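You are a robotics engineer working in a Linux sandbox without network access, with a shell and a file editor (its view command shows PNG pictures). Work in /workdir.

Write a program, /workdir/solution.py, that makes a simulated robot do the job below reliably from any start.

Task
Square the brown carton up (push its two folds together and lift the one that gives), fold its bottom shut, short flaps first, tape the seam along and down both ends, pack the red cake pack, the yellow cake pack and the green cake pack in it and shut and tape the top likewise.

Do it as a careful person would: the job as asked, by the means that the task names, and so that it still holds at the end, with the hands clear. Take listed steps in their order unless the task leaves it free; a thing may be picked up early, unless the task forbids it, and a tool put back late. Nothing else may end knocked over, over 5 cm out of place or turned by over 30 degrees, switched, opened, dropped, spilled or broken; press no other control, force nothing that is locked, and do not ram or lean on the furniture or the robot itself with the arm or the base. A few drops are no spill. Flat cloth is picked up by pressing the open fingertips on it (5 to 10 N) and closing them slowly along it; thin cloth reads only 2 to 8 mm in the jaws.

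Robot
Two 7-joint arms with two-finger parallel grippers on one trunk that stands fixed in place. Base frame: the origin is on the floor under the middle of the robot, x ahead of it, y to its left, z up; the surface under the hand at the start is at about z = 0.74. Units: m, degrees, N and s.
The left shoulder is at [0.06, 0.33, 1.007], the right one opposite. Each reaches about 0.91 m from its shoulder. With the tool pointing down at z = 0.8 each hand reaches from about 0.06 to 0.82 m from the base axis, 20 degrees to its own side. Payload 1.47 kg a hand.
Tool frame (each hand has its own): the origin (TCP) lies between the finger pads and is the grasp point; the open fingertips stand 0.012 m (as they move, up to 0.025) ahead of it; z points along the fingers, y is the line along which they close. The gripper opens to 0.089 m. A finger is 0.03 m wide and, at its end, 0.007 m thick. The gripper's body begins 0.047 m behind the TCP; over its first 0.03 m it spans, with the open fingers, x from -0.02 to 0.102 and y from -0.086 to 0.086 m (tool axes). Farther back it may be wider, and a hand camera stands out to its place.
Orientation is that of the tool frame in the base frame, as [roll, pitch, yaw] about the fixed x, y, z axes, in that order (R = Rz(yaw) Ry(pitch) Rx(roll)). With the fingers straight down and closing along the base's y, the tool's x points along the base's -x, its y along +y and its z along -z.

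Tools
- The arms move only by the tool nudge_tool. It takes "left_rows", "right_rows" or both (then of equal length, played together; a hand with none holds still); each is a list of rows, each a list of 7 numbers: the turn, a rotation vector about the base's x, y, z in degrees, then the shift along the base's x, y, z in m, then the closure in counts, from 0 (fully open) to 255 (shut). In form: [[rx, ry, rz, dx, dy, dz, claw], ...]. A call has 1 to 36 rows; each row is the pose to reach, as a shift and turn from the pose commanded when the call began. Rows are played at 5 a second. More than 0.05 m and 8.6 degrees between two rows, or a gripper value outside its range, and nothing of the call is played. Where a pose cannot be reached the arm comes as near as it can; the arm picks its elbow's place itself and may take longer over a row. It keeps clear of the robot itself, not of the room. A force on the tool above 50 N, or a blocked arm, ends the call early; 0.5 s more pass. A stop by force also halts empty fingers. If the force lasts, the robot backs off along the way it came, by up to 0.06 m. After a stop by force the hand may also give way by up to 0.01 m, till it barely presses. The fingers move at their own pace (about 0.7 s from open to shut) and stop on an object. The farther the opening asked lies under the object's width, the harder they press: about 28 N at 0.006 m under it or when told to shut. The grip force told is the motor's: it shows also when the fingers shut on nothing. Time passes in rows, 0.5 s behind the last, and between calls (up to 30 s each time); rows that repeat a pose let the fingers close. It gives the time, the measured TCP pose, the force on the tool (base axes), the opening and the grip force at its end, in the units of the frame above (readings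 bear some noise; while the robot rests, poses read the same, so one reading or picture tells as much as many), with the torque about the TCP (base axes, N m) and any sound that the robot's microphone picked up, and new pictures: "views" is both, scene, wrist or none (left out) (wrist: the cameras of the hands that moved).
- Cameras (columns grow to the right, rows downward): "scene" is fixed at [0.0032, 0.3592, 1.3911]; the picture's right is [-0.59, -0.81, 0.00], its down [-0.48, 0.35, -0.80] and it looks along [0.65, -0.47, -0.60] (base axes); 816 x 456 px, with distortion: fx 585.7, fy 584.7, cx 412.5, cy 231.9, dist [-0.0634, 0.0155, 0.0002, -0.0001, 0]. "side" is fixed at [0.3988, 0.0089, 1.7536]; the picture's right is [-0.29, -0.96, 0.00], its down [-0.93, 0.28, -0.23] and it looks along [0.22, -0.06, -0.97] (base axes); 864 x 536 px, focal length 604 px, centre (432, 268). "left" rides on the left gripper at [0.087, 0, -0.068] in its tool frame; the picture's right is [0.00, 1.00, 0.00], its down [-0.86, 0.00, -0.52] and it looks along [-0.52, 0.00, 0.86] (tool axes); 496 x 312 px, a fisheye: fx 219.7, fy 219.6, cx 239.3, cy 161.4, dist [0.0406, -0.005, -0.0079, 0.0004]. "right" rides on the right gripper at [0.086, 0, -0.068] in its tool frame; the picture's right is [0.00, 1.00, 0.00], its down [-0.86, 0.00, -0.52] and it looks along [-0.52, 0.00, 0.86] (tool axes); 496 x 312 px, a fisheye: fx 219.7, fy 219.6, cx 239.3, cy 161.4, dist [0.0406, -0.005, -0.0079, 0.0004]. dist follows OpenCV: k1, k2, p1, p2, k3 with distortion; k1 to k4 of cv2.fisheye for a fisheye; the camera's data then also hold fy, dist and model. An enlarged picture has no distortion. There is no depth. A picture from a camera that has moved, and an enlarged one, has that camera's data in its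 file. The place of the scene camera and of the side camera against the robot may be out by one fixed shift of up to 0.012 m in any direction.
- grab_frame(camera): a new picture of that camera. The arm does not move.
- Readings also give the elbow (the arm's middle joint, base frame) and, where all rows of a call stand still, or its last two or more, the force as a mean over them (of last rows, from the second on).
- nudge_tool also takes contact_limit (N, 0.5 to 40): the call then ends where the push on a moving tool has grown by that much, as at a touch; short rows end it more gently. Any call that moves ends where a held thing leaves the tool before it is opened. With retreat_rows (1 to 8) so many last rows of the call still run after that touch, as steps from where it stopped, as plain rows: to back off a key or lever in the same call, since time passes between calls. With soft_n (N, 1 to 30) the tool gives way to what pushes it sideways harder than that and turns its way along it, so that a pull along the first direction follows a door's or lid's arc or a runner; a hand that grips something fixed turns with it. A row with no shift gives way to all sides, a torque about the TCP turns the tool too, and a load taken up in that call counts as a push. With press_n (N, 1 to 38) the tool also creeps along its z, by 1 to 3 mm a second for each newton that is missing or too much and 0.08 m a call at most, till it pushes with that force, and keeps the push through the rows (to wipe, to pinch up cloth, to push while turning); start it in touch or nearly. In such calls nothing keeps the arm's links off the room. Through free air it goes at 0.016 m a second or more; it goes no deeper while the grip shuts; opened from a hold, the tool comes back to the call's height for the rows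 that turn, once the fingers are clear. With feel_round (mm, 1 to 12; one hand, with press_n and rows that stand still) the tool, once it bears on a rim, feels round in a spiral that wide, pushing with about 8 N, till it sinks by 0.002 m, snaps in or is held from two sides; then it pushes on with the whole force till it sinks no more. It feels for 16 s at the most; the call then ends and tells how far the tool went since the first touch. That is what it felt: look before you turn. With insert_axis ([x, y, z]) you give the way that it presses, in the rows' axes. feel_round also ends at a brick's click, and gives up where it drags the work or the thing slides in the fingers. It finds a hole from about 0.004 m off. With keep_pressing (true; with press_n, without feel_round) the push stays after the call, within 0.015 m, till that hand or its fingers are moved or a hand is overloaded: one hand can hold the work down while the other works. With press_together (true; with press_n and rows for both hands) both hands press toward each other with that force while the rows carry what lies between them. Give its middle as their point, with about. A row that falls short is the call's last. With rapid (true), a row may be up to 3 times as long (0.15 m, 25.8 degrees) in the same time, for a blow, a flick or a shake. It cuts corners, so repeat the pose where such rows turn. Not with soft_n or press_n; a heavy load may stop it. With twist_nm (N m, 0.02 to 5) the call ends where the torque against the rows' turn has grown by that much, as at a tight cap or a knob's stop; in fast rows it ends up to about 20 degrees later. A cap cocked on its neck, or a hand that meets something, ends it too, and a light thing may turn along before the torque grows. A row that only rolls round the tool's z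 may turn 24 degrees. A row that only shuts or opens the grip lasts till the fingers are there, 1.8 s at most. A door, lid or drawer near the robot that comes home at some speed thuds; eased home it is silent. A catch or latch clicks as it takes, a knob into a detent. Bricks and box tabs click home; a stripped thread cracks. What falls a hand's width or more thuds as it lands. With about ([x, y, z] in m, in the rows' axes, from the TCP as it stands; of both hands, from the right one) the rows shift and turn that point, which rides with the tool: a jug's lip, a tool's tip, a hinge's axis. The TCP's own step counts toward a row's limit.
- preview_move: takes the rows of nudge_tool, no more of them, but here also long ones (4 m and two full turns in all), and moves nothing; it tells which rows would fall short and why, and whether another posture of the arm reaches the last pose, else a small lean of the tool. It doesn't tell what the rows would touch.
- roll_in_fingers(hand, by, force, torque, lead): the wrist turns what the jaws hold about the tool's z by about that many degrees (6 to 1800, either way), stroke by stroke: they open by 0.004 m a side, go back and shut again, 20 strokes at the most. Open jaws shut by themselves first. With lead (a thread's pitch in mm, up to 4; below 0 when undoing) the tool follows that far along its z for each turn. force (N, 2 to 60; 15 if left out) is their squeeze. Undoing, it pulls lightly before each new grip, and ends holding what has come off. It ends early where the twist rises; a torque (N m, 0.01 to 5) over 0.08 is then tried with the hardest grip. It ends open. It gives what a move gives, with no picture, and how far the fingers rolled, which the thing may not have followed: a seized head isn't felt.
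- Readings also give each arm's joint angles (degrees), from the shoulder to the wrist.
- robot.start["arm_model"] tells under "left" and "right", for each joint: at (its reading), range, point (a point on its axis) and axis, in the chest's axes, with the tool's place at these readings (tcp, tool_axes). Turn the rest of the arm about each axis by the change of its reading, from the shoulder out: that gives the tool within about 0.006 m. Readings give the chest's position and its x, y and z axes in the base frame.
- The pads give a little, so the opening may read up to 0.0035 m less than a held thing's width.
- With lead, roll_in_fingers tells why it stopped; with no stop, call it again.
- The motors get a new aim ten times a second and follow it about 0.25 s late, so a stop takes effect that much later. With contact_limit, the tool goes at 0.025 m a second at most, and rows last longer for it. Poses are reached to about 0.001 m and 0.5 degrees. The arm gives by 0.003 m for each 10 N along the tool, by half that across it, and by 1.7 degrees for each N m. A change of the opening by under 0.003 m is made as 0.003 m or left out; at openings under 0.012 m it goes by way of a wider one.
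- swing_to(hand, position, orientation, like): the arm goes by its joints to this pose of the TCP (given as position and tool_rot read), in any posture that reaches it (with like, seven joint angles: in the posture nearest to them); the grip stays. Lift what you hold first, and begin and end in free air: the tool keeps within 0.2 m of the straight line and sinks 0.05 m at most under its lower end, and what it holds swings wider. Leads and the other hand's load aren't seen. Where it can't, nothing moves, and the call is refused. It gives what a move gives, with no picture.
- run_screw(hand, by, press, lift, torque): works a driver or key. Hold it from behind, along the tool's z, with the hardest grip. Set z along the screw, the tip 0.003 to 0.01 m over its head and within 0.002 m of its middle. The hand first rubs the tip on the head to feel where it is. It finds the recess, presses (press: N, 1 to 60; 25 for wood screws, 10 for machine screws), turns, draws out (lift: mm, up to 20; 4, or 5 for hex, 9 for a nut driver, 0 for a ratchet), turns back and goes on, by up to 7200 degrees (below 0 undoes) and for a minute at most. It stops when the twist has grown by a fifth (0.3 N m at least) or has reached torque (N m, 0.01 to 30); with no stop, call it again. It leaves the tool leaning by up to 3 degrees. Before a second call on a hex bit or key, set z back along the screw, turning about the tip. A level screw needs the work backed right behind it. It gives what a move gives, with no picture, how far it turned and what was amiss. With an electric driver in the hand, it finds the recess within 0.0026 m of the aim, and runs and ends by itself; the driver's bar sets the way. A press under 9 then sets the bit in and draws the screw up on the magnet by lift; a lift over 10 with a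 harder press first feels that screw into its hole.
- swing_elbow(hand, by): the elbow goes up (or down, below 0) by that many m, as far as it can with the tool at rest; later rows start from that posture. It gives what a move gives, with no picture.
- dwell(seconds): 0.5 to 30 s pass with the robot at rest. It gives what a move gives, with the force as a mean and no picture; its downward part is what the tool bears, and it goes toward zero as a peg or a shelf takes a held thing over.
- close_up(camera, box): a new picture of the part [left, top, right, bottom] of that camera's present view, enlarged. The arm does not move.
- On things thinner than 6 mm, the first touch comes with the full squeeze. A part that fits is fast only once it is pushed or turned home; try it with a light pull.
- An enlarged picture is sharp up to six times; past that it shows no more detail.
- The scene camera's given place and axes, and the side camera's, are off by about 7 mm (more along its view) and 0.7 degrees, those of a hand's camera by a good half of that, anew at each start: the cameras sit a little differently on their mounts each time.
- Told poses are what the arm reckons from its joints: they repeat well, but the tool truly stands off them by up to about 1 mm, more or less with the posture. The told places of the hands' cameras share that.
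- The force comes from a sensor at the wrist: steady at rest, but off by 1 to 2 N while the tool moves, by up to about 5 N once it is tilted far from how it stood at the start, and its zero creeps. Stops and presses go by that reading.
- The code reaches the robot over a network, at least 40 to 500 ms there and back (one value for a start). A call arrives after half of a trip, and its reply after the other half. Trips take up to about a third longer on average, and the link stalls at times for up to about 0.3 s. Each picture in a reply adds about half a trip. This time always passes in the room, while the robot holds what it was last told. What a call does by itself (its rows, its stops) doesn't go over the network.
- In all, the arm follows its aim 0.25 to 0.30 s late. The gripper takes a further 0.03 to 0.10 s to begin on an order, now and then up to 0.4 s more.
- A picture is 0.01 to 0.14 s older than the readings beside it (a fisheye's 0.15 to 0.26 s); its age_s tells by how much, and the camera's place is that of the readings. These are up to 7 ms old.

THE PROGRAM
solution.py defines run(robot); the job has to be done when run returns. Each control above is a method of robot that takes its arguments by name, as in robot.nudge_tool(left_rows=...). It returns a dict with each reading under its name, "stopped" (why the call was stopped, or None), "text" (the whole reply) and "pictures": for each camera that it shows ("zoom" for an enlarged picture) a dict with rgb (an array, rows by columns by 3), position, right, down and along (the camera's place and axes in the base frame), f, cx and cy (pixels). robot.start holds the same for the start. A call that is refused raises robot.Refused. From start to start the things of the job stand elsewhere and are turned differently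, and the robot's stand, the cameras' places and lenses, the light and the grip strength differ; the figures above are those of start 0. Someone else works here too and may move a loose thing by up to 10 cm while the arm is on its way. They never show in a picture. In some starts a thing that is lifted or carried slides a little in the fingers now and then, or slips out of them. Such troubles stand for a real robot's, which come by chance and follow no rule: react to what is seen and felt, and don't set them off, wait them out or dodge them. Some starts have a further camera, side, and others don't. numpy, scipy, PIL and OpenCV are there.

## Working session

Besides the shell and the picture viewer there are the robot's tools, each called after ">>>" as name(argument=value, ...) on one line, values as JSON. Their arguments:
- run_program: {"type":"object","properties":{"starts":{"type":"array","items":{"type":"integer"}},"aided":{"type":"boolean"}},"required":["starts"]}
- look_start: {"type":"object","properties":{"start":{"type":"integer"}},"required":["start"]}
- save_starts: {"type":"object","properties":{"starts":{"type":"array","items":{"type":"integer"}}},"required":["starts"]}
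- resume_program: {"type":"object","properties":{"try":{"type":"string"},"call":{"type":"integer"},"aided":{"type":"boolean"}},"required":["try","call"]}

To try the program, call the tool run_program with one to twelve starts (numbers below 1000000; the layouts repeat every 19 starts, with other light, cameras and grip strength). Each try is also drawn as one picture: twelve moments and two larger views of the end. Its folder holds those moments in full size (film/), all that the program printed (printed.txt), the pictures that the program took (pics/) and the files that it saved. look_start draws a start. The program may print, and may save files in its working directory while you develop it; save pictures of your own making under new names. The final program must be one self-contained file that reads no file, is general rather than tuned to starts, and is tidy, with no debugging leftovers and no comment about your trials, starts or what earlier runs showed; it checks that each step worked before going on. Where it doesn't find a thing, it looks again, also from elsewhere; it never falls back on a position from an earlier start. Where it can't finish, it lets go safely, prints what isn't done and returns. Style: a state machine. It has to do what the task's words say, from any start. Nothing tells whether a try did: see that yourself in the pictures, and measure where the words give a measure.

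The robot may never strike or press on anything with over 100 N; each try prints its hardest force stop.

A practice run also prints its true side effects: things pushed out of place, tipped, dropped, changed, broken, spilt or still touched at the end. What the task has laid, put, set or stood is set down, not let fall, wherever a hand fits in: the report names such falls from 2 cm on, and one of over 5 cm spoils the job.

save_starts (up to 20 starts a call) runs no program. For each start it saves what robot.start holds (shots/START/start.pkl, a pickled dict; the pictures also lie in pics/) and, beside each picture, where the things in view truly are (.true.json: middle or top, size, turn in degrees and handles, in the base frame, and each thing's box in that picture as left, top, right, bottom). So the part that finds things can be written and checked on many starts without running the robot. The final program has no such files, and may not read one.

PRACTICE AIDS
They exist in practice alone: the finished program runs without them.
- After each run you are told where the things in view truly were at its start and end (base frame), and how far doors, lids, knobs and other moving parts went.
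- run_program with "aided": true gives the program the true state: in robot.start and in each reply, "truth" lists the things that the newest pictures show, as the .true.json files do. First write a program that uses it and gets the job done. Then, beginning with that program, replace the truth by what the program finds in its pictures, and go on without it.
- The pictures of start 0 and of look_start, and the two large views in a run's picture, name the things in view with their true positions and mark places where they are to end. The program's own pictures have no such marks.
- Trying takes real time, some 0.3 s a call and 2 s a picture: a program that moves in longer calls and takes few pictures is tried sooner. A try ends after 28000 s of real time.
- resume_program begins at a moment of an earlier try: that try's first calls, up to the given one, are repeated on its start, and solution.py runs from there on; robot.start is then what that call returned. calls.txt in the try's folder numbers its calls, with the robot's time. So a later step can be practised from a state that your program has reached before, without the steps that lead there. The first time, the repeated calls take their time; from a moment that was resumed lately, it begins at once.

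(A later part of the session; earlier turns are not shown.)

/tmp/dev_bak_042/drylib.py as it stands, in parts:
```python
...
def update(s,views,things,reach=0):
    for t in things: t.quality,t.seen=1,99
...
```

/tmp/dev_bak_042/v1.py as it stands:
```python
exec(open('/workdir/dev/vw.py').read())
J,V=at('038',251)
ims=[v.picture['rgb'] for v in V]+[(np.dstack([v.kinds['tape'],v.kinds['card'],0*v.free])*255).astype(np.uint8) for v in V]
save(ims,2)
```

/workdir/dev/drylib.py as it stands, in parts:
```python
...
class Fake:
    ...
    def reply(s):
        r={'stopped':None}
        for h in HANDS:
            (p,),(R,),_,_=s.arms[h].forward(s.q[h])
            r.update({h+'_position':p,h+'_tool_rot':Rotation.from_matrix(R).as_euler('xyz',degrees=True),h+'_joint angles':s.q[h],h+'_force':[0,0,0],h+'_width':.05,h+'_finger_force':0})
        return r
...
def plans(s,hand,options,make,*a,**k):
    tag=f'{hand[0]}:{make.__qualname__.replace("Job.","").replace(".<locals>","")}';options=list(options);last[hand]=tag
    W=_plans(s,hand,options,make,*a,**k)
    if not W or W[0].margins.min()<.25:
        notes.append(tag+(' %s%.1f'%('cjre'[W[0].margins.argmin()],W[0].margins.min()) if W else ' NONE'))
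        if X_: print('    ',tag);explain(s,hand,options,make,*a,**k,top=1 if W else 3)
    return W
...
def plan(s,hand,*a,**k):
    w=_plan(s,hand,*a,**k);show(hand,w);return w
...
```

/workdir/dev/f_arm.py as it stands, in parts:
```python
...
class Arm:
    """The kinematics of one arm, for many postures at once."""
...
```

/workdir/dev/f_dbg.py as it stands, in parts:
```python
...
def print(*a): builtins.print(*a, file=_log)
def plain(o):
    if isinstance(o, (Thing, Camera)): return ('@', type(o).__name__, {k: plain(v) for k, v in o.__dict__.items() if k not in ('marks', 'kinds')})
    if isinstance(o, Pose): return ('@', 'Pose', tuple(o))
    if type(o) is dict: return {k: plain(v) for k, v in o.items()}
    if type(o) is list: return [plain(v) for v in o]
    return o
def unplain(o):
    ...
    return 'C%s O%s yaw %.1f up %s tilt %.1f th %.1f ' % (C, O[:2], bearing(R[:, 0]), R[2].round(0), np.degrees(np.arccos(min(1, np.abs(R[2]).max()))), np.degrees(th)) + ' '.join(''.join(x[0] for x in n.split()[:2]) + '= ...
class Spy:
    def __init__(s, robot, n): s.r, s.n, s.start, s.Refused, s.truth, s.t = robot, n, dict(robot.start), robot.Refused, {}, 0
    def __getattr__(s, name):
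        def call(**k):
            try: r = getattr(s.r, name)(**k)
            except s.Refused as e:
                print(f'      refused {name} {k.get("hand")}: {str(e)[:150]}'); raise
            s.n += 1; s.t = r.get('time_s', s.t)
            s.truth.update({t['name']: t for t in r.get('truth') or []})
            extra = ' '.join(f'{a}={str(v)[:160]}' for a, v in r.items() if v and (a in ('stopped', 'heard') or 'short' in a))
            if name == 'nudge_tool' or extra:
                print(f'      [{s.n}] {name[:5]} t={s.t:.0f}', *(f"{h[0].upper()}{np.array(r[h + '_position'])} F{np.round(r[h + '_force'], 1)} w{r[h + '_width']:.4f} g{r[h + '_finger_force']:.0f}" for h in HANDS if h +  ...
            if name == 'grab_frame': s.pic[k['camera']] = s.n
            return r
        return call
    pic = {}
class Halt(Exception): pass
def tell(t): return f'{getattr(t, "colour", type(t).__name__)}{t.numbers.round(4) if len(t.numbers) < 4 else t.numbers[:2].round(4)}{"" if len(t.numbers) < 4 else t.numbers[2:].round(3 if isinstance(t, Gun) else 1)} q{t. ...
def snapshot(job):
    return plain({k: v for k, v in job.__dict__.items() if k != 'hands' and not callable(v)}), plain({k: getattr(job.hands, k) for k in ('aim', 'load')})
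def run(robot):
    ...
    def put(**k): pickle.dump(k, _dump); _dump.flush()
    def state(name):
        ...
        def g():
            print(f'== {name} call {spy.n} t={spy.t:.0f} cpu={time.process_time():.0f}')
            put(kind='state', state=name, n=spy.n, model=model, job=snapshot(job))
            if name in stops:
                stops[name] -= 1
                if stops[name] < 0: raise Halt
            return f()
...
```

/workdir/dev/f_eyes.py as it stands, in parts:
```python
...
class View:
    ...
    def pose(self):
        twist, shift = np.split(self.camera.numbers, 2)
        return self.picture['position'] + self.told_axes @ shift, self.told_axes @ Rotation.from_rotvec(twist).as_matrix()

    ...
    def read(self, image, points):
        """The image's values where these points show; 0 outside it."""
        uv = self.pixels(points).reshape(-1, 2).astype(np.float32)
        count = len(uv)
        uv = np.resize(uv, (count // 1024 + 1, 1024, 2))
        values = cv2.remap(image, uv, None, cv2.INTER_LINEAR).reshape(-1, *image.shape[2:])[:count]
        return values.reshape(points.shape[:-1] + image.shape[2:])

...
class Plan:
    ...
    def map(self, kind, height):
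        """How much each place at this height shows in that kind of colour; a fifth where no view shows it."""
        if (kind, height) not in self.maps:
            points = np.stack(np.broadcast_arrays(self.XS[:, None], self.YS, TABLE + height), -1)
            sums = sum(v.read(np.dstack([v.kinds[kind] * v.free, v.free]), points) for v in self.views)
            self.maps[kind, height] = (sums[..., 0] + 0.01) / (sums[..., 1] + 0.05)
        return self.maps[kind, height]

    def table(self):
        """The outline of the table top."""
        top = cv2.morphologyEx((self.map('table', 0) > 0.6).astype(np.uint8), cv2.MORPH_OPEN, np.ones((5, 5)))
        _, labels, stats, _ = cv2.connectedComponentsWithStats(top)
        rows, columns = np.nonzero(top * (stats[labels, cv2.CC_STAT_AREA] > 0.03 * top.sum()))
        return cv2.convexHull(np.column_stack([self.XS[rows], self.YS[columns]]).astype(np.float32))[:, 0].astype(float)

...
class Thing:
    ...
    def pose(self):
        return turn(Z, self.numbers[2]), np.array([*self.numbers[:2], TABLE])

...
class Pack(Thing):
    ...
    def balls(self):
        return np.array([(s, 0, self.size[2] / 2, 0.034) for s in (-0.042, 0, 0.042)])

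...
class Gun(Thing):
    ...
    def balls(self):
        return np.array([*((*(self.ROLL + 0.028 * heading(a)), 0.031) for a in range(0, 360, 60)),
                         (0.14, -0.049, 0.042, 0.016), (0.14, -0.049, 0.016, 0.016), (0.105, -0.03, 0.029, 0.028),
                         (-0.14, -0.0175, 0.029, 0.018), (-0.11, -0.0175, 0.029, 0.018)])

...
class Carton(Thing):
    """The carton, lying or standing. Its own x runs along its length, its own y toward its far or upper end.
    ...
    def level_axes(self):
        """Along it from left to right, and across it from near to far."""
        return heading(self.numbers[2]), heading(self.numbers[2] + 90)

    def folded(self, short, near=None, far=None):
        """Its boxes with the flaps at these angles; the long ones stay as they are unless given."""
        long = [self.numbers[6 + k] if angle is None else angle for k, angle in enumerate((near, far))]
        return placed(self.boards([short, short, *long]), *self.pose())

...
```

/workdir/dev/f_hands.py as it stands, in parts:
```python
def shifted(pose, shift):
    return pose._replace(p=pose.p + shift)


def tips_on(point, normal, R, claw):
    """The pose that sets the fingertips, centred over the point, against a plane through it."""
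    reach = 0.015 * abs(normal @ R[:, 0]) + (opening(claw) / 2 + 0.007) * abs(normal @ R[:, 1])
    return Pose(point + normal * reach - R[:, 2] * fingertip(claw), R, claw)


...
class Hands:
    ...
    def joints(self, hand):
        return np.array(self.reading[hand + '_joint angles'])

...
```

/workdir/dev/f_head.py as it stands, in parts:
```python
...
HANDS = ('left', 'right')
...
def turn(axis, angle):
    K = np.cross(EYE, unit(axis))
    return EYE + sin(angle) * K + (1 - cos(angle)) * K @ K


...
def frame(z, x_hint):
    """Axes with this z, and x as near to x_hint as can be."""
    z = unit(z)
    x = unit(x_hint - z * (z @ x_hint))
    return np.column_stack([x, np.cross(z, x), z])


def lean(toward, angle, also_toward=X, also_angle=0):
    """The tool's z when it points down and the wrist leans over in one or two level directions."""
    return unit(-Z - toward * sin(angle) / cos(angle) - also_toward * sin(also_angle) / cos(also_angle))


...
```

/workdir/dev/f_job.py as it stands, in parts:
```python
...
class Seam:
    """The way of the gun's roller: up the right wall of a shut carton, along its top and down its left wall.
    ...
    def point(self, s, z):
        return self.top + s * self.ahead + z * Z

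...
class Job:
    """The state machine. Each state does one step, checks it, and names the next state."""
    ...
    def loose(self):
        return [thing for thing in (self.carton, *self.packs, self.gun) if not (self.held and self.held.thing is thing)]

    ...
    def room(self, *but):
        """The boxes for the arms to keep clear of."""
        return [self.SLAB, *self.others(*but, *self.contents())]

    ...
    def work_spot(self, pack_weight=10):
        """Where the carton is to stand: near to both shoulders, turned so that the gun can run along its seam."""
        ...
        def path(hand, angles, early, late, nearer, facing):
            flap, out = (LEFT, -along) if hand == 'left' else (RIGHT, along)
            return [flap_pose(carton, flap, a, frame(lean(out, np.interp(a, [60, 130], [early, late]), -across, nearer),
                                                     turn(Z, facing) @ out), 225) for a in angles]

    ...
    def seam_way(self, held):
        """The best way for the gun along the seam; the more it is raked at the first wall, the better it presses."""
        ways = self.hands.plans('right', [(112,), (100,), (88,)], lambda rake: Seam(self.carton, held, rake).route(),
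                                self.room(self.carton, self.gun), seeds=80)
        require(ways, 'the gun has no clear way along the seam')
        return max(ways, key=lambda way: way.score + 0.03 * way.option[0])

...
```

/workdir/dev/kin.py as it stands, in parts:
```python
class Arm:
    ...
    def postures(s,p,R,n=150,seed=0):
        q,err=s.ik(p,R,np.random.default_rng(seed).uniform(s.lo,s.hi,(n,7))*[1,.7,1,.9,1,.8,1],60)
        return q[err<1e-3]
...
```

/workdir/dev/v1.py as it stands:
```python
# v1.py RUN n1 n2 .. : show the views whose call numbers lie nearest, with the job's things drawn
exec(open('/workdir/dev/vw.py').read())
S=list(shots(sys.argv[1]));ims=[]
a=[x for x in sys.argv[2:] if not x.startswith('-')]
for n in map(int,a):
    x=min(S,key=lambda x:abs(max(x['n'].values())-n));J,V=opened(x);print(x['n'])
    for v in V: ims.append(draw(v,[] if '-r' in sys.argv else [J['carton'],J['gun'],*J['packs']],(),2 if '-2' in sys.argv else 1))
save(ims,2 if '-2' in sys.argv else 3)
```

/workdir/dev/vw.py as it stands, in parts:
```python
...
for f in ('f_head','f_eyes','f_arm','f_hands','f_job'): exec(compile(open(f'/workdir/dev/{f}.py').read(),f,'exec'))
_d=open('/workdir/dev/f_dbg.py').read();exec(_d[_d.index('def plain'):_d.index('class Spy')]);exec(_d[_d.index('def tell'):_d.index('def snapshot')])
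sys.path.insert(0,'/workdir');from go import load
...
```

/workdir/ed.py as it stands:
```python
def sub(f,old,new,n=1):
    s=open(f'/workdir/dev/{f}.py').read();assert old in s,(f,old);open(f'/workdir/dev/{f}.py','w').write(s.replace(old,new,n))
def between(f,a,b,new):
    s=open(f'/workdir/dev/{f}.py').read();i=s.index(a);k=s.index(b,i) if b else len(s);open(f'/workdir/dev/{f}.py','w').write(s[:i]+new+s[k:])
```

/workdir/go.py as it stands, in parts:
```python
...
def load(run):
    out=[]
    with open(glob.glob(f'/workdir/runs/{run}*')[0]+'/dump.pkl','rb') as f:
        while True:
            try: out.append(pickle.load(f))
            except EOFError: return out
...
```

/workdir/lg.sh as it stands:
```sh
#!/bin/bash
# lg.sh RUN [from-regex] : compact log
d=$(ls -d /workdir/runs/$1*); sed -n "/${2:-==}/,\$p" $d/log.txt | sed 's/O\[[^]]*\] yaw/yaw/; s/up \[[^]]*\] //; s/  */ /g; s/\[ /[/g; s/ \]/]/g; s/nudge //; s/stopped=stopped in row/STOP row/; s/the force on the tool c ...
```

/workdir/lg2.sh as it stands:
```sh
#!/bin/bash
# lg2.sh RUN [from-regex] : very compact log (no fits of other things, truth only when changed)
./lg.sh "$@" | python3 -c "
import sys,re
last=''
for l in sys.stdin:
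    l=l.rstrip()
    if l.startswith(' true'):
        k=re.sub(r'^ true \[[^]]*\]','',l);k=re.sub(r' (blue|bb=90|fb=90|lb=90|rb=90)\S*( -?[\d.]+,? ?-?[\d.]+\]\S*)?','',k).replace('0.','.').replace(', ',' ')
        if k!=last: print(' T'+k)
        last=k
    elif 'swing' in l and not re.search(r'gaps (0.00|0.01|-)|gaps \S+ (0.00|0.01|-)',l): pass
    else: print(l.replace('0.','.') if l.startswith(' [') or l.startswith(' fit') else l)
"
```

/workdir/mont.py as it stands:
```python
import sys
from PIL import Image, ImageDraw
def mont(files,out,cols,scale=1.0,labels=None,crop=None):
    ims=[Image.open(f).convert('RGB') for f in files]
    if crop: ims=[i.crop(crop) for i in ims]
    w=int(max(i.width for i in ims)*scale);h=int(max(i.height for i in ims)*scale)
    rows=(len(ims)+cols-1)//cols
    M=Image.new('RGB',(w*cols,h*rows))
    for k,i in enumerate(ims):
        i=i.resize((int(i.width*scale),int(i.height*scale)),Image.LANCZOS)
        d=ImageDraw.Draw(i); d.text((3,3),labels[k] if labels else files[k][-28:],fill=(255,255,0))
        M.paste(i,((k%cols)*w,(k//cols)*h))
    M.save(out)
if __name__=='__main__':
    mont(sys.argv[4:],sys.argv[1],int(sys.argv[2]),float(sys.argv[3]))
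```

```bash
cd /workdir && cat dev/drylib.py; cat dev/dry.py; cat dev/f_arm.py | sed -n 17,91p
```

```text
import pickle,sys,time,traceback
for f in ('f_head','f_eyes','f_arm','f_hands','f_job'): exec(compile(open(f'/workdir/dev/{f}.py').read(),f,'exec'))
exec(open('/workdir/dev/explain.py').read())
np.set_printoptions(precision=2,suppress=True,linewidth=170)
V='-v' in sys.argv;X_='-x' in sys.argv;UNTIL=([a[2:] for a in sys.argv if a.startswith('-u')]+['done'])[0]
class Fake:
    class Refused(Exception): pass
    def __init__(s,i):
        s.start=pickle.load(open(f'/workdir/shots/{i}/start.pkl','rb'));s.arms={h:Arm(s.start,h) for h in HANDS}
        s.q={h:np.array(s.start[h+'_joint angles']) for h in HANDS};s.t=0;s.err=0
    def reply(s):
        r={'stopped':None}
        for h in HANDS:
            (p,),(R,),_,_=s.arms[h].forward(s.q[h])
            r.update({h+'_position':p,h+'_tool_rot':Rotation.from_matrix(R).as_euler('xyz',degrees=True),h+'_joint angles':s.q[h],h+'_force':[0,0,0],h+'_width':.05,h+'_finger_force':0})
        return r
    def dwell(s,seconds): s.t+=seconds;return s.reply()
    def swing_to(s,hand,position,like,orientation): s.t+=1.5+np.abs(s.q[hand]-like).max()/90;s.q[hand]=np.array(like);return s.reply()
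    def nudge_tool(s,contact_limit=None,**k):
        for n,rows in k.items():
            h=n[:-5];(p,),(R,),_,_=s.arms[h].forward(s.q[h])
            if contact_limit: rows=rows[:max(1,len(rows)*11//20)]
            for r in rows[2::3]+rows[-1:]:
                (s.q[h],),(e,)=s.arms[h].solve(p+r[3:6],Rotation.from_rotvec(r[:3],degrees=True).as_matrix()@R,s.q[h],10);s.err=max(s.err,e)
        s.t+=len(rows)/5+.6;r=s.reply()
        if contact_limit: r['stopped']='row %d force as was asked'%len(rows)
        return r
def require(c,m):
    if not c and 'no clear way' in m: raise Trouble(m)
Hands.press=lambda s,h,d,f,z,give=0:0.004
Job.views=lambda s,*h:[]
def sight(s,views,t,*a):
    t.quality,t.seen=1,99;return t
Job.sight=sight;Job.feel=lambda s:None;Job.gripping=lambda s:True;View.shows_tape=None
def check_tape(s):
    s.ends_taped=1+s.carton.other_end_shut;return 'done' if s.carton.other_end_shut else 'turn_over'
Job.check_tape=check_tape
_plans=Hands.plans;_plan=Hands.plan;_pair=Hands.pair;notes=[];last={}
def plans(s,hand,options,make,*a,**k):
    tag=f'{hand[0]}:{make.__qualname__.replace("Job.","").replace(".<locals>","")}';options=list(options);last[hand]=tag
    W=_plans(s,hand,options,make,*a,**k)
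    if not W or W[0].margins.min()<.25:
        notes.append(tag+(' %s%.1f'%('cjre'[W[0].margins.argmin()],W[0].margins.min()) if W else ' NONE'))
        if X_: print('    ',tag);explain(s,hand,options,make,*a,**k,top=1 if W else 3)
    return W
def show(h,w):
    if V and 'watch' not in last[h]: print('    ',last[h],w.option,w.margins,w.postures[0].round(0))
def plan(s,hand,*a,**k):
    w=_plan(s,hand,*a,**k);show(hand,w);return w
def pair(a,b):
    c=_pair(a,b);g=ball_gap(np.vstack(c['left'].balls),np.vstack(c['right'].balls)).min()
    for h in c: show(h,c[h])
    m=min(g/.03,*(w.margins.min() for w in c.values()))
    if V: print('     gap %.3f'%g)
    if m<.25: notes.append('pair %s %.1f'%(last['left'],m))
    return c
Hands.plans=plans;Hands.plan=plan;Hands.pair=staticmethod(pair)
_swing=Hands.swing
L=pickle.load(open('/workdir/v/layouts.pkl','rb'))
def setup(i):
    r=Fake(i);j=Job(r);W,table=L[i];j.table=table.reshape(-1,2).astype(float);notes.clear();j.hands.table=j.table
    for t,v in zip([j.carton,*j.packs,j.gun,j.leaflet],W.values()): t.numbers[:len(v)]=v
    return r,j
def swing(s,h,q,*a):
    q0=s.joints(h);d=np.abs(q-q0).max()
    if '-s' in sys.argv: print('        swing',h,q0.round(0),q.round(0),'%.0f'%d)
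    s.robot.swung=getattr(s.robot,'swung',0)+d;_swing(s,h,q,*a)
Hands.swing=swing
exec(open('/workdir/dev/drylib.py').read())
for i in [int(a) for a in sys.argv[1:] if a[0]!='-'] or range(19):
    t0=time.time();r,j=setup(i)
    state='make_room';spot=None
    try:
        while state not in (UNTIL,'done'):
            if V: print('  ',state,'t=%.0f'%r.t,j.carton.numbers[:4])
            if state=='square': flat=j.carton.numbers[:3].copy()
            if state=='fold_short': spot=j.carton.numbers[:3].copy()
            was=state;state=getattr(j,state)()
            if r.err>.002: notes.append(f'{was} err{r.err:.3f}')
            r.err=0
    except Trouble as e: notes.append(f'STOP in {state}: {e}')
    print(i,'slides',j.count['slides'],'drags',j.count['drags'],'flat',flat,'spot',spot,'t=%.0f swung=%.0f cpu=%.0f'%(r.t,r.swung,time.time()-t0),'; '.join(notes),flush=True)

def hand_balls(claw):
    """Balls (x, y, z, radius) that stand for a hand, in its tool frame; the first FINGERS of them are the fingers."""
    half, tip = opening(claw) / 2, fingertip(claw)
    wide, back = (np.interp(half, [0, 0.028, 0.044], values) for values in ([0.036, 0.061, 0.07], [0.052, 0.057, 0.068]))
    paired = [(-0.007, half + 0.003, tip - 0.008, 0.008), (0.007, half + 0.003, tip - 0.008, 0.008),
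              (0, half + 0.002, tip - 0.035, 0.015), (0, wide, -back, 0.018), (0, (half + wide) / 2, -0.035, 0.015),
              (0, 0.031, -0.068, 0.022), (0, 0.024, -0.098, 0.029), (0, 0.018, -0.13, 0.035)]
    single = [(0, 0, -0.068, 0.022), (0, 0, -0.17, 0.043), (0, 0, -0.21, 0.043), (0, 0, -0.25, 0.043),
              (-0.034, 0, -0.1, 0.025), (0.087, 0, -0.068, 0.023), (0.058, 0, -0.105, 0.018)]
    return np.array([(x, s * y, z, r) for x, y, z, r in paired for s in (-1, 1)] + single)


FINGERS, LINKS = 6, 7


class Arm:
    """The kinematics of one arm, for many postures at once."""

    def __init__(self, start, hand):
        model, chest, origin = start['arm_model'][hand], np.array(start['chest axes']).T, np.array(start['chest position'])
        self.at, (self.low, self.high) = np.array(model['at']), np.array(model['range'], float).T
        self.points, self.axes = np.array(model['point']) @ chest.T + origin, unit(np.array(model['axis']) @ chest.T)
        self.tcp = chest @ model['tcp'] + origin
        self.tool = Rotation.from_matrix(chest @ np.array(model['tool_axes']).T).as_matrix()
        self.crosses = np.array([np.cross(EYE, a) for a in self.axes])
        self.shoulder = self.points[1]
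        q = np.random.default_rng(0).uniform(self.low, self.high, (8000, 7))
        joints = self.forward(q)[2]
        self.seeds = q[(joints[:, 3, 2] > 1.1) & (joints[:, 3, 0] > 0) & (joints[:, 5, 0] > 0.15) & (q[:, 3] > 60)]

    def forward(self, q):
        """The TCP, the tool's axes, and the joints' places and axes."""
        q = np.radians(np.atleast_2d(q) - self.at)[:, :, None, None]
        R, shift, joints, axes = np.tile(EYE, (len(q), 1, 1)), 0, [], []
        for i, K in enumerate(self.crosses):
            joints.append(R @ self.points[i] + shift)
            axes.append(R @ self.axes[i])
            R = R @ (EYE + np.sin(q[:, i]) * K + (1 - np.cos(q[:, i])) * (K @ K))
            shift = joints[-1] - R @ self.points[i]
        return R @ self.tcp + shift, R @ self.tool, np.stack(joints, 1), np.stack(axes, 1)

    def solve(self, p, R, q, steps=30):
        """Postures near to q for these poses, and by how much they miss them."""
        q, low, high = np.array(np.atleast_2d(q), float), self.low + 3, self.high - 3
        for left in range(steps, -1, -1):
            tcp, tool, joints, axes = self.forward(q)
            miss = np.hstack([p - tcp, 0.25 * Rotation.from_matrix(R @ tool.transpose(0, 2, 1)).as_rotvec()])
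            error = np.linalg.norm(miss, axis=1)
            if left == 0 or error.max() < 2e-4:
                return q, error
            moves = np.concatenate([np.cross(axes, tcp[:, None] - joints), 0.25 * axes], 2)
            for _ in range(2):
                damped = moves.transpose(0, 2, 1) @ moves + (1e-5 + 0.05 * error ** 2)[:, None, None] * np.eye(6)
                step = (moves @ np.linalg.solve(damped, miss[..., None]))[..., 0]
                moves = moves * ~(((q <= low) & (step < 0)) | ((q >= high) & (step > 0)))[..., None]
            q = np.clip(q + np.degrees(step / np.maximum(2 * np.abs(step).max(1, keepdims=True), 1)), low, high)

    def balls(self, q, claw, load=()):
        """Balls for the hand, for what it holds, and for the arm (the wrist last but two, the elbow last)."""
        tcp, tool, joints, _ = self.forward(q)
        own = np.array([*hand_balls(claw), *load])
        elbow, wrist = joints[:, 3], joints[:, 5]
        links = [((wrist + tcp - 0.247 * tool[:, :, 2]) / 2, 0.05), (0.75 * wrist + 0.25 * elbow, 0.052),
                 ((wrist + elbow) / 2, 0.055), (0.25 * wrist + 0.75 * elbow, 0.065), (wrist, 0.062),
                 ((elbow + self.shoulder) / 2, 0.075), (elbow, 0.075)]
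        centres = np.concatenate([tcp[:, None] + own[:, :3] @ tool.transpose(0, 2, 1), np.stack([c for c, _ in links], 1)], 1)
        return np.dstack([centres, np.tile([*own[:, 3], *(r for _, r in links)], (len(tcp), 1))])

    def ease(self, q, balls):
        """How far the joints are from their stops, and the arm from being stretched or cramped; 1 is ample."""
        wrist, elbow = balls[:, -3, :3], balls[:, -1, :3]
        stops = np.min([*(q - self.low).T, *(self.high - q).T, np.abs(q[:, 5]) + 5], axis=0) - 3
        stretch = np.min([0.649 - np.linalg.norm(wrist - self.shoulder, axis=1), elbow[:, 0] + 0.04, elbow[:, 2] - 1.04], axis=0)
        return stops / 20, stretch / 0.04
```

```bash
cd /workdir && cat dev/explain.py; python3 - <<'E'
from ed import *
sub('f_dbg',"put(kind='state', state=name, n=spy.n, model=model, job=snapshot(job))","put(kind='state', state=name, n=spy.n, model=model, job=snapshot(job), joints={h: job.hands.joints(h) for h in HANDS})")
E
cat >> dev/drylib.py <<'E'
_d=open('/workdir/dev/f_dbg.py').read();exec(_d[_d.index('def plain'):_d.index('class Spy')]);exec(_d[_d.index('def tell'):_d.index('def snapshot')])
sys.path.insert(0,'/workdir');from go import load
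def snap(run,n,state=None):
    d=[x for x in load(run) if x['kind']=='state' and x['n']==n and state in (None,x['state'])][-1]
    r=Fake(0);r.start.update(d['model']);r.arms={h:Arm(r.start,h) for h in HANDS};j=Job(r)
    j.__dict__.update(unplain(d['job'][0]));j.hands.__dict__.update(unplain(d['job'][1]));j.hands.table=j.table
    same={t.name:t for t in (j.carton,j.gun,*j.packs)}
    if j.held: j.held.thing=same[j.held.thing.name]
    if j.slipped: j.slipped=same[j.slipped.name]
    for h in HANDS:
        if 'joints' in d: r.q[h]=d['joints'][h]
        else: r.q[h]=j.hands.plan(h,[()],lambda:[j.hands.aim[h]],[j.SLAB],seeds=80).postures[0]
    j.hands.reading=r.reply();notes.clear()
    return r,j,d['state']
E
cat > dev/d1.py <<'E'
# d1.py RUN CALL [-x -v -s] : dry-run one state from a snapshot
exec(open('/workdir/dev/drylib.py').read())
a=[x for x in sys.argv[1:] if x[0]!='-']
r,j,state=snap(a[0],int(a[1]),*a[2:3]);print(state,*map(tell,[*j.loose(),j.leaflet]),'edge',j.table[:,0].min().round(3),'spot',j.work_spot())
try: print(getattr(j,state)())
except Trouble as e: print('TROUBLE',e)
print(notes)
E
python3 dev/d1.py 050_start14 648 -x -v; python3 dev/d1.py 050_start18 398 -x -v;  python3 dev/d1.py 050_start8 157 turn_over -x -v
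```

```text
BALLS=['tipA','tipA','tipB','tipB','fing','fing','knuck','knuck','link','link','b68','b68','b98','b98','b130','b130','c68','c170','c210','c250','dark','cam','stalk']
def explain(s,hand,options,make,avoid,near=None,beside=None,seeds=24,top=3,out=print):
    arm,options=s.arms[hand],list(options);ways=[make(*o) for o in options]
    starts=np.array([s.joints(hand),*arm.seeds[:seeds]])
    owner,q=np.repeat(np.arange(len(ways)),len(starts)),np.tile(starts,(len(ways),1))
    names=BALLS+['load']*len(s.load[hand])+['w1','fore1','fore2','fore3','wrist','upper','elbow']
    worst=np.full(len(q),9.);why=np.array(['']*len(q),object);q0=None
    def note(m,txt):
        for i in np.flatnonzero(m<worst): worst[i]=m[i];why[i]=txt(i)
    for k,poses in enumerate(zip(*ways)):
        q,error=arm.solve(np.array([x.p for x in poses])[owner],np.array([x.R for x in poses])[owner],q,8 if k else 25)
        if q0 is None: q0=q.copy()
        balls=arm.balls(q,poses[0].claw,s.load[hand])
        for j,b in enumerate(avoid):
            g=distance(balls[...,:3],[b])-balls[...,3];g[:,:FINGERS]+=.02
            note(g.min(1)/.03,lambda i:f'k{k} {names[g[i].argmin()]}-avoid{j}@{b[:,3].round(2)}')
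        if near:
            for j,b in enumerate(near[k]):
                g=distance(balls[...,:3],[b])-balls[...,3]+.012;g[:,:FINGERS]=1
                note(g.min(1)/.03,lambda i:f'k{k} {names[g[i].argmin()]}-near{j}')
        if beside:
            g=ball_gap(balls,beside[k]);note(g.min(1)/.03,lambda i:f'k{k} {names[g[i].argmin()]}-beside{(np.linalg.norm(beside[k][:,:3]-balls[i,g[i].argmin(),:3],axis=1)-beside[k][:,3]).argmin()}')
        wrist,elbow=balls[:,-3,:3],balls[:,-1,:3]
        J=np.array([*(q-arm.low).T,*(arm.high-q).T,np.abs(q[:,5])+5]);note((J.min(0)-3)/20,lambda i:f'k{k} joint{J[:,i].argmin()}')
        E=np.array([0.649-np.linalg.norm(wrist-arm.shoulder,axis=1),elbow[:,0]+.04,elbow[:,2]-1.04]);note(E.min(0)/.04,lambda i:f'k{k} '+('reach','elbow x','elbow z')[E[:,i].argmin()])
        note(1.5-error/.001,lambda i:f'k{k} ik')
    seen=set()
    for i in np.argsort(-worst):
        if owner[i] not in seen:
            seen.add(owner[i]);out('       ?',options[owner[i]],'%.2f'%worst[i],why[i],q0[i].round(0))
            if len(seen)>=top: break
     l:snap.<lambda> () [1.5  1.09 1.5  1.5 ] [ 150.  -20.  -98.  104.  -31.   57. -148.]
     r:snap.<lambda> () [1.43 1.5  1.5  1.5 ] [ -14.   24.  -10.  122.   99.   34. -130.]
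tape Carton[ 0.62 -0.11][-76.   88.1  87.   87.   54.7  34.4] q0.94/268 red[ 0.63 -0.19 19.05] q0.75/67 yellow[ 0.59 -0.04 18.63] q0.86/30 green[ 0.61 -0.12 16.4 ] q0.59/70 Leaflet[   0.92   -0.2  -105.59] q0.83/527 edge 0.47 spot [  0.59  -0.12 -72.  ]
     l:tape.pin
       ? (0.06, -40, 50, 180) -2.03 k0 fore3-beside261 [ -3.  84.  86.  33. -34.  88. -85.]
       ? (0.06, -40, 50, 0) -2.05 k0 fore3-beside261 [ -2.  89. 103.  32. -51.  92.  98.]
       ? (0.06, -40, 38, 0) -2.41 k0 fore3-beside261 [ -2.  86. 101.  36. -59.  93. 103.]
TROUBLE the left arm has no clear way for the next move
['l:tape.pin NONE']
     l:snap.<lambda> () [1.5 1.5 1.5 1.5] [-79. -37.  82.  88.  53.  84. 126.]
     r:snap.<lambda> () [1.43 1.48 1.5  1.5 ] [  -8.   26.  -19.  120.  114.   28. -129.]
tape Carton[ 0.59 -0.12][-74.5  87.5  83.4  88.4  44.4  53.8] q0.86/347 red[   0.55    0.15 -114.44] q0.88/38 yellow[   0.77    0.04 -161.17] q0.87/40 green[   0.7    0.2 -114.8] q0.86/233 Leaflet[  0.89  -0.19 -86.01] q0.74/632 edge 0.47 spot [  0.58  -0.12 -72.  ]
     l:tape.pin
       ? (0.06, -40, 50, 180) -0.28 k0 fore2-beside278 [-13.  78.  89.  52. -32.  83. -75.]
       ? (0.06, -40, 50, 0) -0.77 k2 elbow z [-11.  87. 109.  50. -52.  90. 111.]
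       ? (0.03, -40, 50, 0) -1.16 k0 fore2-beside278 [ -1.  85. 109.  37. -54.  92. 108.]
TROUBLE the left arm has no clear way for the next move
['l:tape.pin NONE']
     l:snap.<lambda> () [1.5 1.5 1.5 1.5] [ 119.  -12.  -57.  110.  -23.   61. -141.]
     r:snap.<lambda> () [1.5 1.5 1.5 1.5] [  88.   33. -115.  106.   47.  100.   60.]
turn_over Carton[ 0.49 -0.15][-261.9   93.3   -0.2   -0.6   -0.5   -0.7] q0.89/313 red[   0.45    0.13 -105.96] q0.89/40 yellow[   0.64    0.09 -108.73] q0.87/40 green[  0.78   0.06 -72.17] q0.71/172 Gun[ 0.63 -0.62][-26.07   0.     0.     0.  ] q0.88/53 Leaflet[  0.75  -0.25 -94.05] q0.72/671 edge 0.38 spot [  0.49  -0.12 -72.  ]
     l:carry.make
       ? (63, 15, -1) -155.75 k0 ik [ 61.  71. -28.  29.  26.  95. -37.]
       ? (55, 15, -1) -175.93 k0 ik [-122.  -70.  172.   29.    3.   96.  -33.]
       ? (63, 30, -1) -179.64 k0 ik [  51.   99. -172.   32. -172.  128.  -30.]
TROUBLE the left arm has no clear way for the next move
['l:carry.make NONE']
```

```bash
cd /workdir && sed -n '/^class Carton/,$p' dev/f_eyes.py; sed -n '/^class Plan/,/^class Thing/p' dev/f_eyes.py; ./lg2.sh 050_start8 "== true_up call 102" | sed -n '1,/== turn_over/p' | grep -v "fit [Gryg]\|^ \[" | sed 's/red\[.*//; s/ t=[0-9]*//' | cut -c1-150; ./lg2.sh 050_start12 "== true_up call 83" | sed -n '1,/== take_st/p' | grep -v "fit [Gryg]\|^ \[" | sed 's/red\[.*//; s/ t=[0-9]*//' | cut -c1-150
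```

```text
class Carton(Thing):
    """The carton, lying or standing. Its own x runs along its length, its own y toward its far or upper end.

    Its numbers: x and y of its middle when square, yaw, the angle between its walls, and how far the left, right, near
    and far flaps of that end are folded in. The flaps of the other end are open or shut."""
    name, tolerance = 'carton', 0.01

    def __init__(self, standing, other_end_shut, x, y, yaw, squareness=90, flaps=(0, 0, 0, 0), give=(3, 3)):
        self.standing, self.other_end_shut = standing, other_end_shut
        self.spread = np.array([0.05, 0.05, 20, give[0], *np.broadcast_to(give[1], 4)])
        super().__init__(x, y, yaw, squareness, *flaps)

    def pose(self):
        height = LONG_HINGE + (BOARD / 2 if self.other_end_shut else FLAP) if self.standing else WIDTH / 2 + BOARD
        return turn(Z, self.numbers[2]) @ turn(X, 90 * self.standing), np.array([*self.numbers[:2], TABLE + height])

    def parts(self):
        return [('carton', b) for b in self.boards(self.numbers[4:])]

    def middle(self):
        return self.boxes()[:4, :, 3].mean(0)

    def is_shut(self):
        return self.numbers[6:].min() > 78

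    def shapes(self):
        if self.standing:
            return [Carton(True, self.other_end_shut, *self.numbers[:4], (short, short, near, far), (2, 15))
                    for short, near, far in ((0, 0, 0), (0, -24, -24), (65, -10, -10), (87, 50, -10), (87, 50, 50), (90, 90, 90))]
        angles = () if self.is_shut() else (2, 20, 40, 60, 80, 100)
        return [Carton(False, False, *self.numbers[:3], angle, give=(12, 2)) for angle in angles]

    def level_axes(self):
        """Along it from left to right, and across it from near to far."""
        return heading(self.numbers[2]), heading(self.numbers[2] + 90)

    def folded(self, short, near=None, far=None):
        """Its boxes with the flaps at these angles; the long ones stay as they are unless given."""
        long = [self.numbers[6 + k] if angle is None else angle for k, angle in enumerate((near, far))]
        return placed(self.boards([short, short, *long]), *self.pose())

    def hinge(self, flap):
        """The middle of a flap's hinge, and the way inward from it."""
        b = self.folded(0, 0, 0)[8 + flap]
        return b[:, 3] - FLAP / 2 * b[:, 1], b[:, 2]

    def boards(self, flaps):
        """Four walls, four flaps of the other end, and four flaps at these angles."""
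        side = np.array([cos(self.numbers[3]), 0, sin(self.numbers[3])])
        middle, walls, shut, folded = (side - Z) * WIDTH / 2, [], [], []
        for at, along, angle in zip((-X * LENGTH, X * LENGTH, side * WIDTH, -side * WIDTH), (-side, side, -X, X), flaps):
            short = abs(at[0]) == LENGTH
            width, hinge = (WIDTH, SHORT_HINGE) if short else (LENGTH, LONG_HINGE)
            axes = np.column_stack([along, Y, np.cross(along, Y)])
            centre = middle + at / 2 - axes[:, 2] * BOARD / 2
            walls.append(box(centre, axes, [width + BOARD, 2 * hinge + BOARD, BOARD]))
            for end, fold, found in ((-1, 90 * self.other_end_shut, shut), (1, angle, folded)):
                tilted = axes @ turn(X, end * fold)
                found.append(box(centre + end * (hinge * Y + FLAP / 2 * tilted[:, 1]), tilted, [width - 0.006 * short, FLAP, BOARD]))
        return walls + shut + folded

    def pattern(self):
        u, v, shear = LENGTH / 2, LONG_HINGE + FLAP, WIDTH * cos(self.numbers[3])
        if self.standing:
            return [('card', h, (-u, u, -WIDTH / 2, WIDTH / 2), 1) for h in (0, self.pose()[1][2] - TABLE + LONG_HINGE)]
        near = -LONG_HINGE if self.other_end_shut else -v
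        return [('card', 0.003, (-u, u, near, v), 1),
                ('card', 0.006 + WIDTH * sin(self.numbers[3]), (shear - u, shear + u, near, v), 1),
                ('card', 0.003, (-u - 0.03, u + max(shear, 0) + 0.03, near - 0.03, v + 0.03), -0.5)]
class Plan:
    """Views laid together as maps from above."""
    CELL = 0.005
    XS, YS = np.arange(0.1, 1.25, CELL), np.arange(-0.95, 0.75, CELL)

    def __init__(self, views):
        self.views, self.maps = views, {}

    def map(self, kind, height):
        """How much each place at this height shows in that kind of colour; a fifth where no view shows it."""
        if (kind, height) not in self.maps:
            points = np.stack(np.broadcast_arrays(self.XS[:, None], self.YS, TABLE + height), -1)
            sums = sum(v.read(np.dstack([v.kinds[kind] * v.free, v.free]), points) for v in self.views)
            self.maps[kind, height] = (sums[..., 0] + 0.01) / (sums[..., 1] + 0.05)
        return self.maps[kind, height]

    def table(self):
        """The outline of the table top."""
        top = cv2.morphologyEx((self.map('table', 0) > 0.6).astype(np.uint8), cv2.MORPH_OPEN, np.ones((5, 5)))
        _, labels, stats, _ = cv2.connectedComponentsWithStats(top)
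        rows, columns = np.nonzero(top * (stats[labels, cv2.CC_STAT_AREA] > 0.03 * top.sum()))
        return cv2.convexHull(np.column_stack([self.XS[rows], self.YS[columns]]).astype(np.float32))[:, 0].astype(float)

    def candidates(self, thing, table, reach, count=3):
        """Places and yaws on the table, within reach of where the thing was, at which its pattern fits best."""
        places = np.stack(np.broadcast_arrays(self.XS[:, None], self.YS), -1)
        on_table = (inside(places, table) > 0.015) & (np.linalg.norm(places - thing.numbers[:2], axis=-1) < reach)
        cells = int(max(np.abs(patch[2]).max() for patch in thing.pattern()) * 1.25 / self.CELL) + 1
        x, y = np.mgrid[-cells:cells + 1, -cells:cells + 1] * self.CELL
        scores = np.zeros((len(thing.yaws), *on_table.shape), np.float32)
        for score, yaw in zip(scores, thing.yaws):
            u, v = x * cos(yaw) + y * sin(yaw), y * cos(yaw) - x * sin(yaw)
            for kind, height, (u0, u1, v0, v1), weight in thing.pattern():
                patch = (u0 < u) & (u < u1) & (v0 < v) & (v < v1)
                score += weight * cv2.filter2D(self.map(kind, height), -1, patch / patch.sum())
        scores *= on_table
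        found = []
        for _ in range(count):
            k, i, j = np.unravel_index(scores.argmax(), scores.shape)
            found.append((scores[k, i, j], [self.XS[i], self.YS[j], thing.yaws[k]]))
            scores[np.abs(wrap(thing.yaws - thing.yaws[k], thing.period)) < 25, max(i - 5, 0):i + 6, max(j - 5, 0):j + 6] = 0
        return [place for score, place in found if score > 0.7 * found[0][0]]


class Thing:
== true_up call 102 cpu=26
 T C[.493 -.149 .824] yaw -81.9 tilt .1 th 86.2 
 fit Carton[.493 -.145][-81.7 86.7 .2 -.8 -.3 -.3] q.90/316
 plan left (-25, 20) [1.5 1.5 1.5 1.5] [22. 24. 23. 88. 10. 61. 111.]
 fit Carton[.24 -.266][-171.5 147. .2 -.5 -.5 -.3] q.73/203
true_up: the carton has moved
== recover call 114 cpu=30
== take_stock call 114 cpu=30
 fit Carton[.226 -.326][-185. 92.7 . . -.1 .] q.07/235
 fit Carton[.492 -.146][-261.7 92.8 .4 -.2 -.3 -.5] q.93/241
== true_up call 131 cpu=44
 fit Carton[.492 -.145][-262.1 93.5 -.4 .3 -.4 -1.5] q.93/317
 plan left (-25, 20) [1.5 1.5 0.2 1.5] [67. 54. -35. 39. 10. 101. -64.]
 fit Carton[.495 -.168][-261. 85.4 -.4 .3 .1 -1.5] q.75/55
true_up: the carton has moved
== recover call 145 cpu=49
== take_stock call 145 cpu=49
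 fit Carton[.492 -.145][-261.7 93.4 -.1 -.4 -.3 -.3] q.89/310
== true_up call 152 cpu=57
 fit Carton[.492 -.145][-261.9 93.3 -.2 -.6 -.5 -.7] q.89/313
== turn_over call 157 cpu=60
== true_up call 83 cpu=26
 T C[.521 -.183 .824] yaw -89.8 tilt .1 th 85.8 
 fit Carton[.52 -.178][-9.1 85.6 -1.7 .2 -.6 -.8] q.91/288
 plan left (0, 33) [1.5 1.5 1.5 1.5] [-99. -35. 123. 90. 65. 64. 96.]
 T C[.521 -.183 .824] yaw -89.8 tilt .2 th 85.8 
 fit Carton[.521 -.19][-89.1 9.1 -1.7 .2 -.4 -.8] q.76/53
true_up: the carton has moved
== recover call 97 cpu=30
== take_stock call 97 cpu=30
```

```bash
cd /workdir && cat > dev/d2.py <<'E'
exec(open('/workdir/dev/drylib.py').read())
r,j,state=snap('050_start14',648);hands=j.hands
for p in j.packs: p.numbers[0]=-3
def trial(x,y,yaw,shut,tear,last=43):
    j.carton=carton=Carton(True,shut,x,y,yaw,90,(87,87,50,50));across,room,sh=carton.level_axes()[1],j.room(carton),carton.folded(90,90,90)
    def route(s):
        s.down=[(s.WALL,z,last) for z in (-.009,-s.TAIL)];s.over=[(a,b,np.interp(a,[-.104,.104],[s.up[0][2],last])) for a,b,c in s.over]
        return [s.pose(s.up[0],-.05,.01),s.pose(s.up[0],-.02),*map(s.pose,s.up+s.over+s.down),*(shifted(s.pose(s.down[1],a,u),-n*across) for a,u,n in tear)]
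    Seam.route=route
    try: way=j.seam_way(j.held)
    except Trouble: return 'noway'
    seam=Seam(carton,j.held,*way.option);ahead=seam.ahead
    def pin(s,toward,tilt,facing):
        out=turn(Z,toward)@ahead;R=frame(lean(out,tilt),turn(Z,facing)@out)
        return [tips_on(seam.point(s,z)+(0.05+z/3)*across,Z,R,225) for z in (0.04,0.004,0)]
    W=hands.plans('left',itertools.product((0.03,0.06,.08),(-25,-40,-55,-70),(38,50,60),(0,180)),pin,room,[sh]*3,[np.vstack(way.balls[6:])]*3)
    return f'{way.option[0]}:{way.margins.min():.1f} '+(f'{W[0].option}{W[0].margins.round(1)}' if W else 'NONE')
T0=((.03,.04,0),(.05,.1,0));T1=((.015,.03,.02),(.015,.07,.06));T2=((.015,.04,0),(.015,.1,0))
for x,y,yaw in ((.62,-.11,-76),(.59,-.12,-72),(.59,-.12,-65),(.59,-.18,-72),(.59,-.06,-72),(.59,-.12,-80),(.46,-.12,-72)):
    for shut in (0,1):
        print(x,y,yaw,shut,*[trial(x,y,yaw,shut,T) for T in (T0,T1,T2)],sep=' | ',flush=True)
E
time python3 dev/d2.py
```

```text
0.62 | -0.11 | -76 | 0 | 100:0.1 (0.08, -25, 60, 180)[-0.1  1.5  0.7  1.5] | 88:0.7 (0.08, -25, 60, 180)[-0.1  0.7  1.5  1.5] | 100:0.4 (0.08, -25, 60, 180)[-0.1  0.7  1.5  1.5]
0.62 | -0.11 | -76 | 1 | 88:0.7 (0.08, -25, 60, 180)[-0.1  1.5 -0.2  1.5] | 88:0.9 (0.08, -25, 60, 180)[-0.1  0.7  1.5  1.5] | 88:0.9 (0.08, -25, 60, 180)[-0.1  0.7  1.4  1.5]
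0.59 | -0.12 | -72 | 0 | 88:0.6 (0.08, -40, 60, 180)[0.4 0.6 1.2 1.5] | 88:0.6 (0.08, -40, 60, 0)[0.4 1.5 1.2 1.5] | 88:0.6 (0.08, -40, 60, 0)[0.4 1.5 1.2 1.5]
0.59 | -0.12 | -72 | 1 | 88:0.7 (0.08, -40, 60, 180)[0.4 0.6 1.2 1.5] | 88:0.7 (0.08, -40, 60, 0)[0.4 1.5 1.4 1.5] | 88:0.7 (0.08, -40, 60, 0)[0.4 1.5 1.4 1.5]
0.59 | -0.12 | -65 | 0 | 88:0.5 (0.08, -40, 60, 180)[0.4 1.  1.5 1.5] | 88:0.5 (0.08, -40, 60, 180)[0.4 1.  1.5 1.5] | 88:0.5 (0.08, -40, 60, 180)[0.4 1.  1.5 1.5]
0.59 | -0.12 | -65 | 1 | 88:0.3 (0.08, -40, 60, 180)[0.4 1.  1.5 1.5] | 88:0.3 (0.08, -40, 60, 180)[0.4 1.  1.5 1.5] | 88:0.3 (0.08, -40, 60, 180)[0.4 1.  1.5 1.5]
0.59 | -0.18 | -72 | 0 | 88:0.5 (0.08, -40, 60, 0)[0.4 1.5 0.8 1.5] | 88:0.5 (0.08, -40, 60, 0)[0.4 1.5 0.8 1.5] | 88:0.5 (0.08, -40, 60, 0)[0.4 1.5 0.8 1.5]
0.59 | -0.18 | -72 | 1 | 88:0.4 (0.08, -40, 60, 0)[0.4 1.5 0.9 1.5] | 88:0.4 (0.08, -40, 60, 0)[0.4 1.5 1.  1.5] | 88:0.4 (0.08, -40, 60, 0)[0.4 1.5 1.  1.5]
0.59 | -0.06 | -72 | 0 | 112:0.0 (0.08, -40, 60, 180)[0.2 1.  1.4 1.5] | 88:0.9 (0.08, -40, 60, 180)[0.4 1.  1.4 1.5] | 100:0.6 (0.08, -40, 60, 180)[0.4 1.  1.4 1.5]
0.59 | -0.06 | -72 | 1 | 88:0.5 (0.08, -40, 60, 180)[-0.   1.   1.4  1.5] | 88:0.9 (0.08, -40, 60, 180)[0.4 1.  1.4 1.5] | 88:0.9 (0.08, -40, 60, 180)[0.4 1.  1.4 1.5]
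0.59 | -0.12 | -80 | 0 | noway | 100:0.9 (0.08, -25, 60, 180)[-0.1  0.7  1.5  1.5] | 100:0.6 (0.08, -25, 60, 180)[-0.1  0.7  1.5  1.5]
0.59 | -0.12 | -80 | 1 | 100:0.5 (0.08, -25, 60, 180)[-0.1  1.5 -0.2  1.5] | 100:0.9 (0.08, -25, 60, 180)[-0.1  0.7  1.4  1.5] | 100:0.9 (0.08, -25, 60, 0)[-0.2  0.7  1.4  1.5]
0.46 | -0.12 | -72 | 0 | 88:1.1 (0.08, -40, 60, 180)[0.4 1.5 1.5 1.5] | 88:1.1 (0.08, -40, 60, 180)[0.4 1.5 1.5 1.5] | 88:1.1 (0.08, -40, 60, 180)[0.4 1.5 1.5 1.5]
0.46 | -0.12 | -72 | 1 | 88:0.9 (0.08, -40, 60, 180)[0.4 1.1 1.5 1.5] | 88:0.9 (0.08, -40, 60, 180)[0.4 1.1 1.5 1.5] | 88:0.9 (0.08, -40, 60, 180)[0.4 1.1 1.5 1.5]
real	0m16.054s
user	0m16.046s
sys	0m0.200s
```

```bash
cd /workdir && ./lg2.sh 050_start7 "== pack call 463" | sed -n '1,/== take_st/p' | sed 's/ t=[0-9]*//' | cut -c1-200;  ./lg2.sh 050_start17 "== tape call" | sed -n '1,/== recover call 253/p' | sed 's/ t=[0-9]*//' | grep -v "fit [Cryg]" | cut -c1-220; python3 dev/v1.py 050_start7 467 472; cp v/a.png v/b.png; python3 dev/v1.py 050_start17 240 246 253; python3 mont.py v/c.png 1 1 v/b.png v/a.png
```

```text
== pack call 463 cpu=96
 T C[.557 -.123 .787] yaw -7.4 tilt .1 th 88.3 bt=-29 ft=-20 red[.585 -.194 .766]-159 yellow[.662 .262 .759]179 green[.697 .181 .759]174
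 fit Carton[.556 -.12][-7.1 88.2 .5 5.8 -29.2 -19.6] q.95/172
 fit green[.696 .184 -8.429] q.59/36
 fit yellow[.661 .263 -181.398] q.82/39
 plan left (1, 24, 0.012) [0.5 1.5 1.5 1.4] [69. 34. -30. 78. -6. 61. 67.]
 [470] L[.673 .263 .865] F[-.8 -.3 -.4] w.0797 g0
 fit yellow[.663 .264 -1.046] q.82/34
 [473] L[.673 .263 .815] F[-.8 -.2 -.6] w.0797 g0
 [474] L[.673 .262 .787] F[-.4 -.7 -.7] w.0799 g0 STOP row 7 (left hand): touch
pack: the fingers do not go down round the yellow pack
== recover call 474 cpu=99
 [475] L[.666 .263 .992] F[-.9 -.2 -.7] w.0797 g0
== take_stock call 475 cpu=99
== tape call 221 cpu=56
 T C[.444 -.135 .866] yaw -72.9 tilt .2 th 89.0 bb=41 fb=53 ft=2 lb=88 rb=87 red[.34 .148 .759]-81 yellow[.519 .142 .759]78 green[.642 .214 .759]-120
 feel [0. 0. 0.] q0.00/0
 plan left (0.06, -55, 50, 180) [0.4 1.5 1.5 1.5] [-28. 57. 78. 91. -6. 69. -86.]
 plan left (0.06, 45, 1) [1.5 1.5 1.5 1.5] [54. 10. -27. 104. -126. -43. -77.]
tape: stopped (right hand): the held thing left the tool
== recover call 234 cpu=58
 [235] L[.42 -.059 1.072] F[-.8 1. -1.2] w.0884 g0 R[.491 -.324 1.127] F[.1 .3 -.7] w.0000 g20
== find_gun call 235 cpu=58
 [242] R[.569 -.358 1.074] F[.1 -.2 -.1] w.0888 g0
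 T C[.439 -.118 .866] yaw -71.6 tilt .2 th 89.1 bb=41 fb=53 ft=2 lb=88 rb=87 red[.34 .148 .759]-81 yellow[.519 .142 .759]78 green[.642 .214 .759]-120
 T C[.439 -.118 .866] yaw -71.6 tilt .1 th 89.1 bb=41 fb=53 ft=2 lb=88 rb=87 rt=2 red[.34 .148 .759]-81 yellow[.519 .142 .759]78 green[.642 .214 .759]-120
 fallen Gun[0.603 -0.473][113.348 -23.833 268.802 0.027] q0.72/146
== fetch_gun call 253 cpu=62
fetch_gun: the tape gun lies out of reach
== recover call 253 cpu=63
{'left': 466}
{'left': 472}
{'right': 244}
{'right': 244}
{'right': 253}
```

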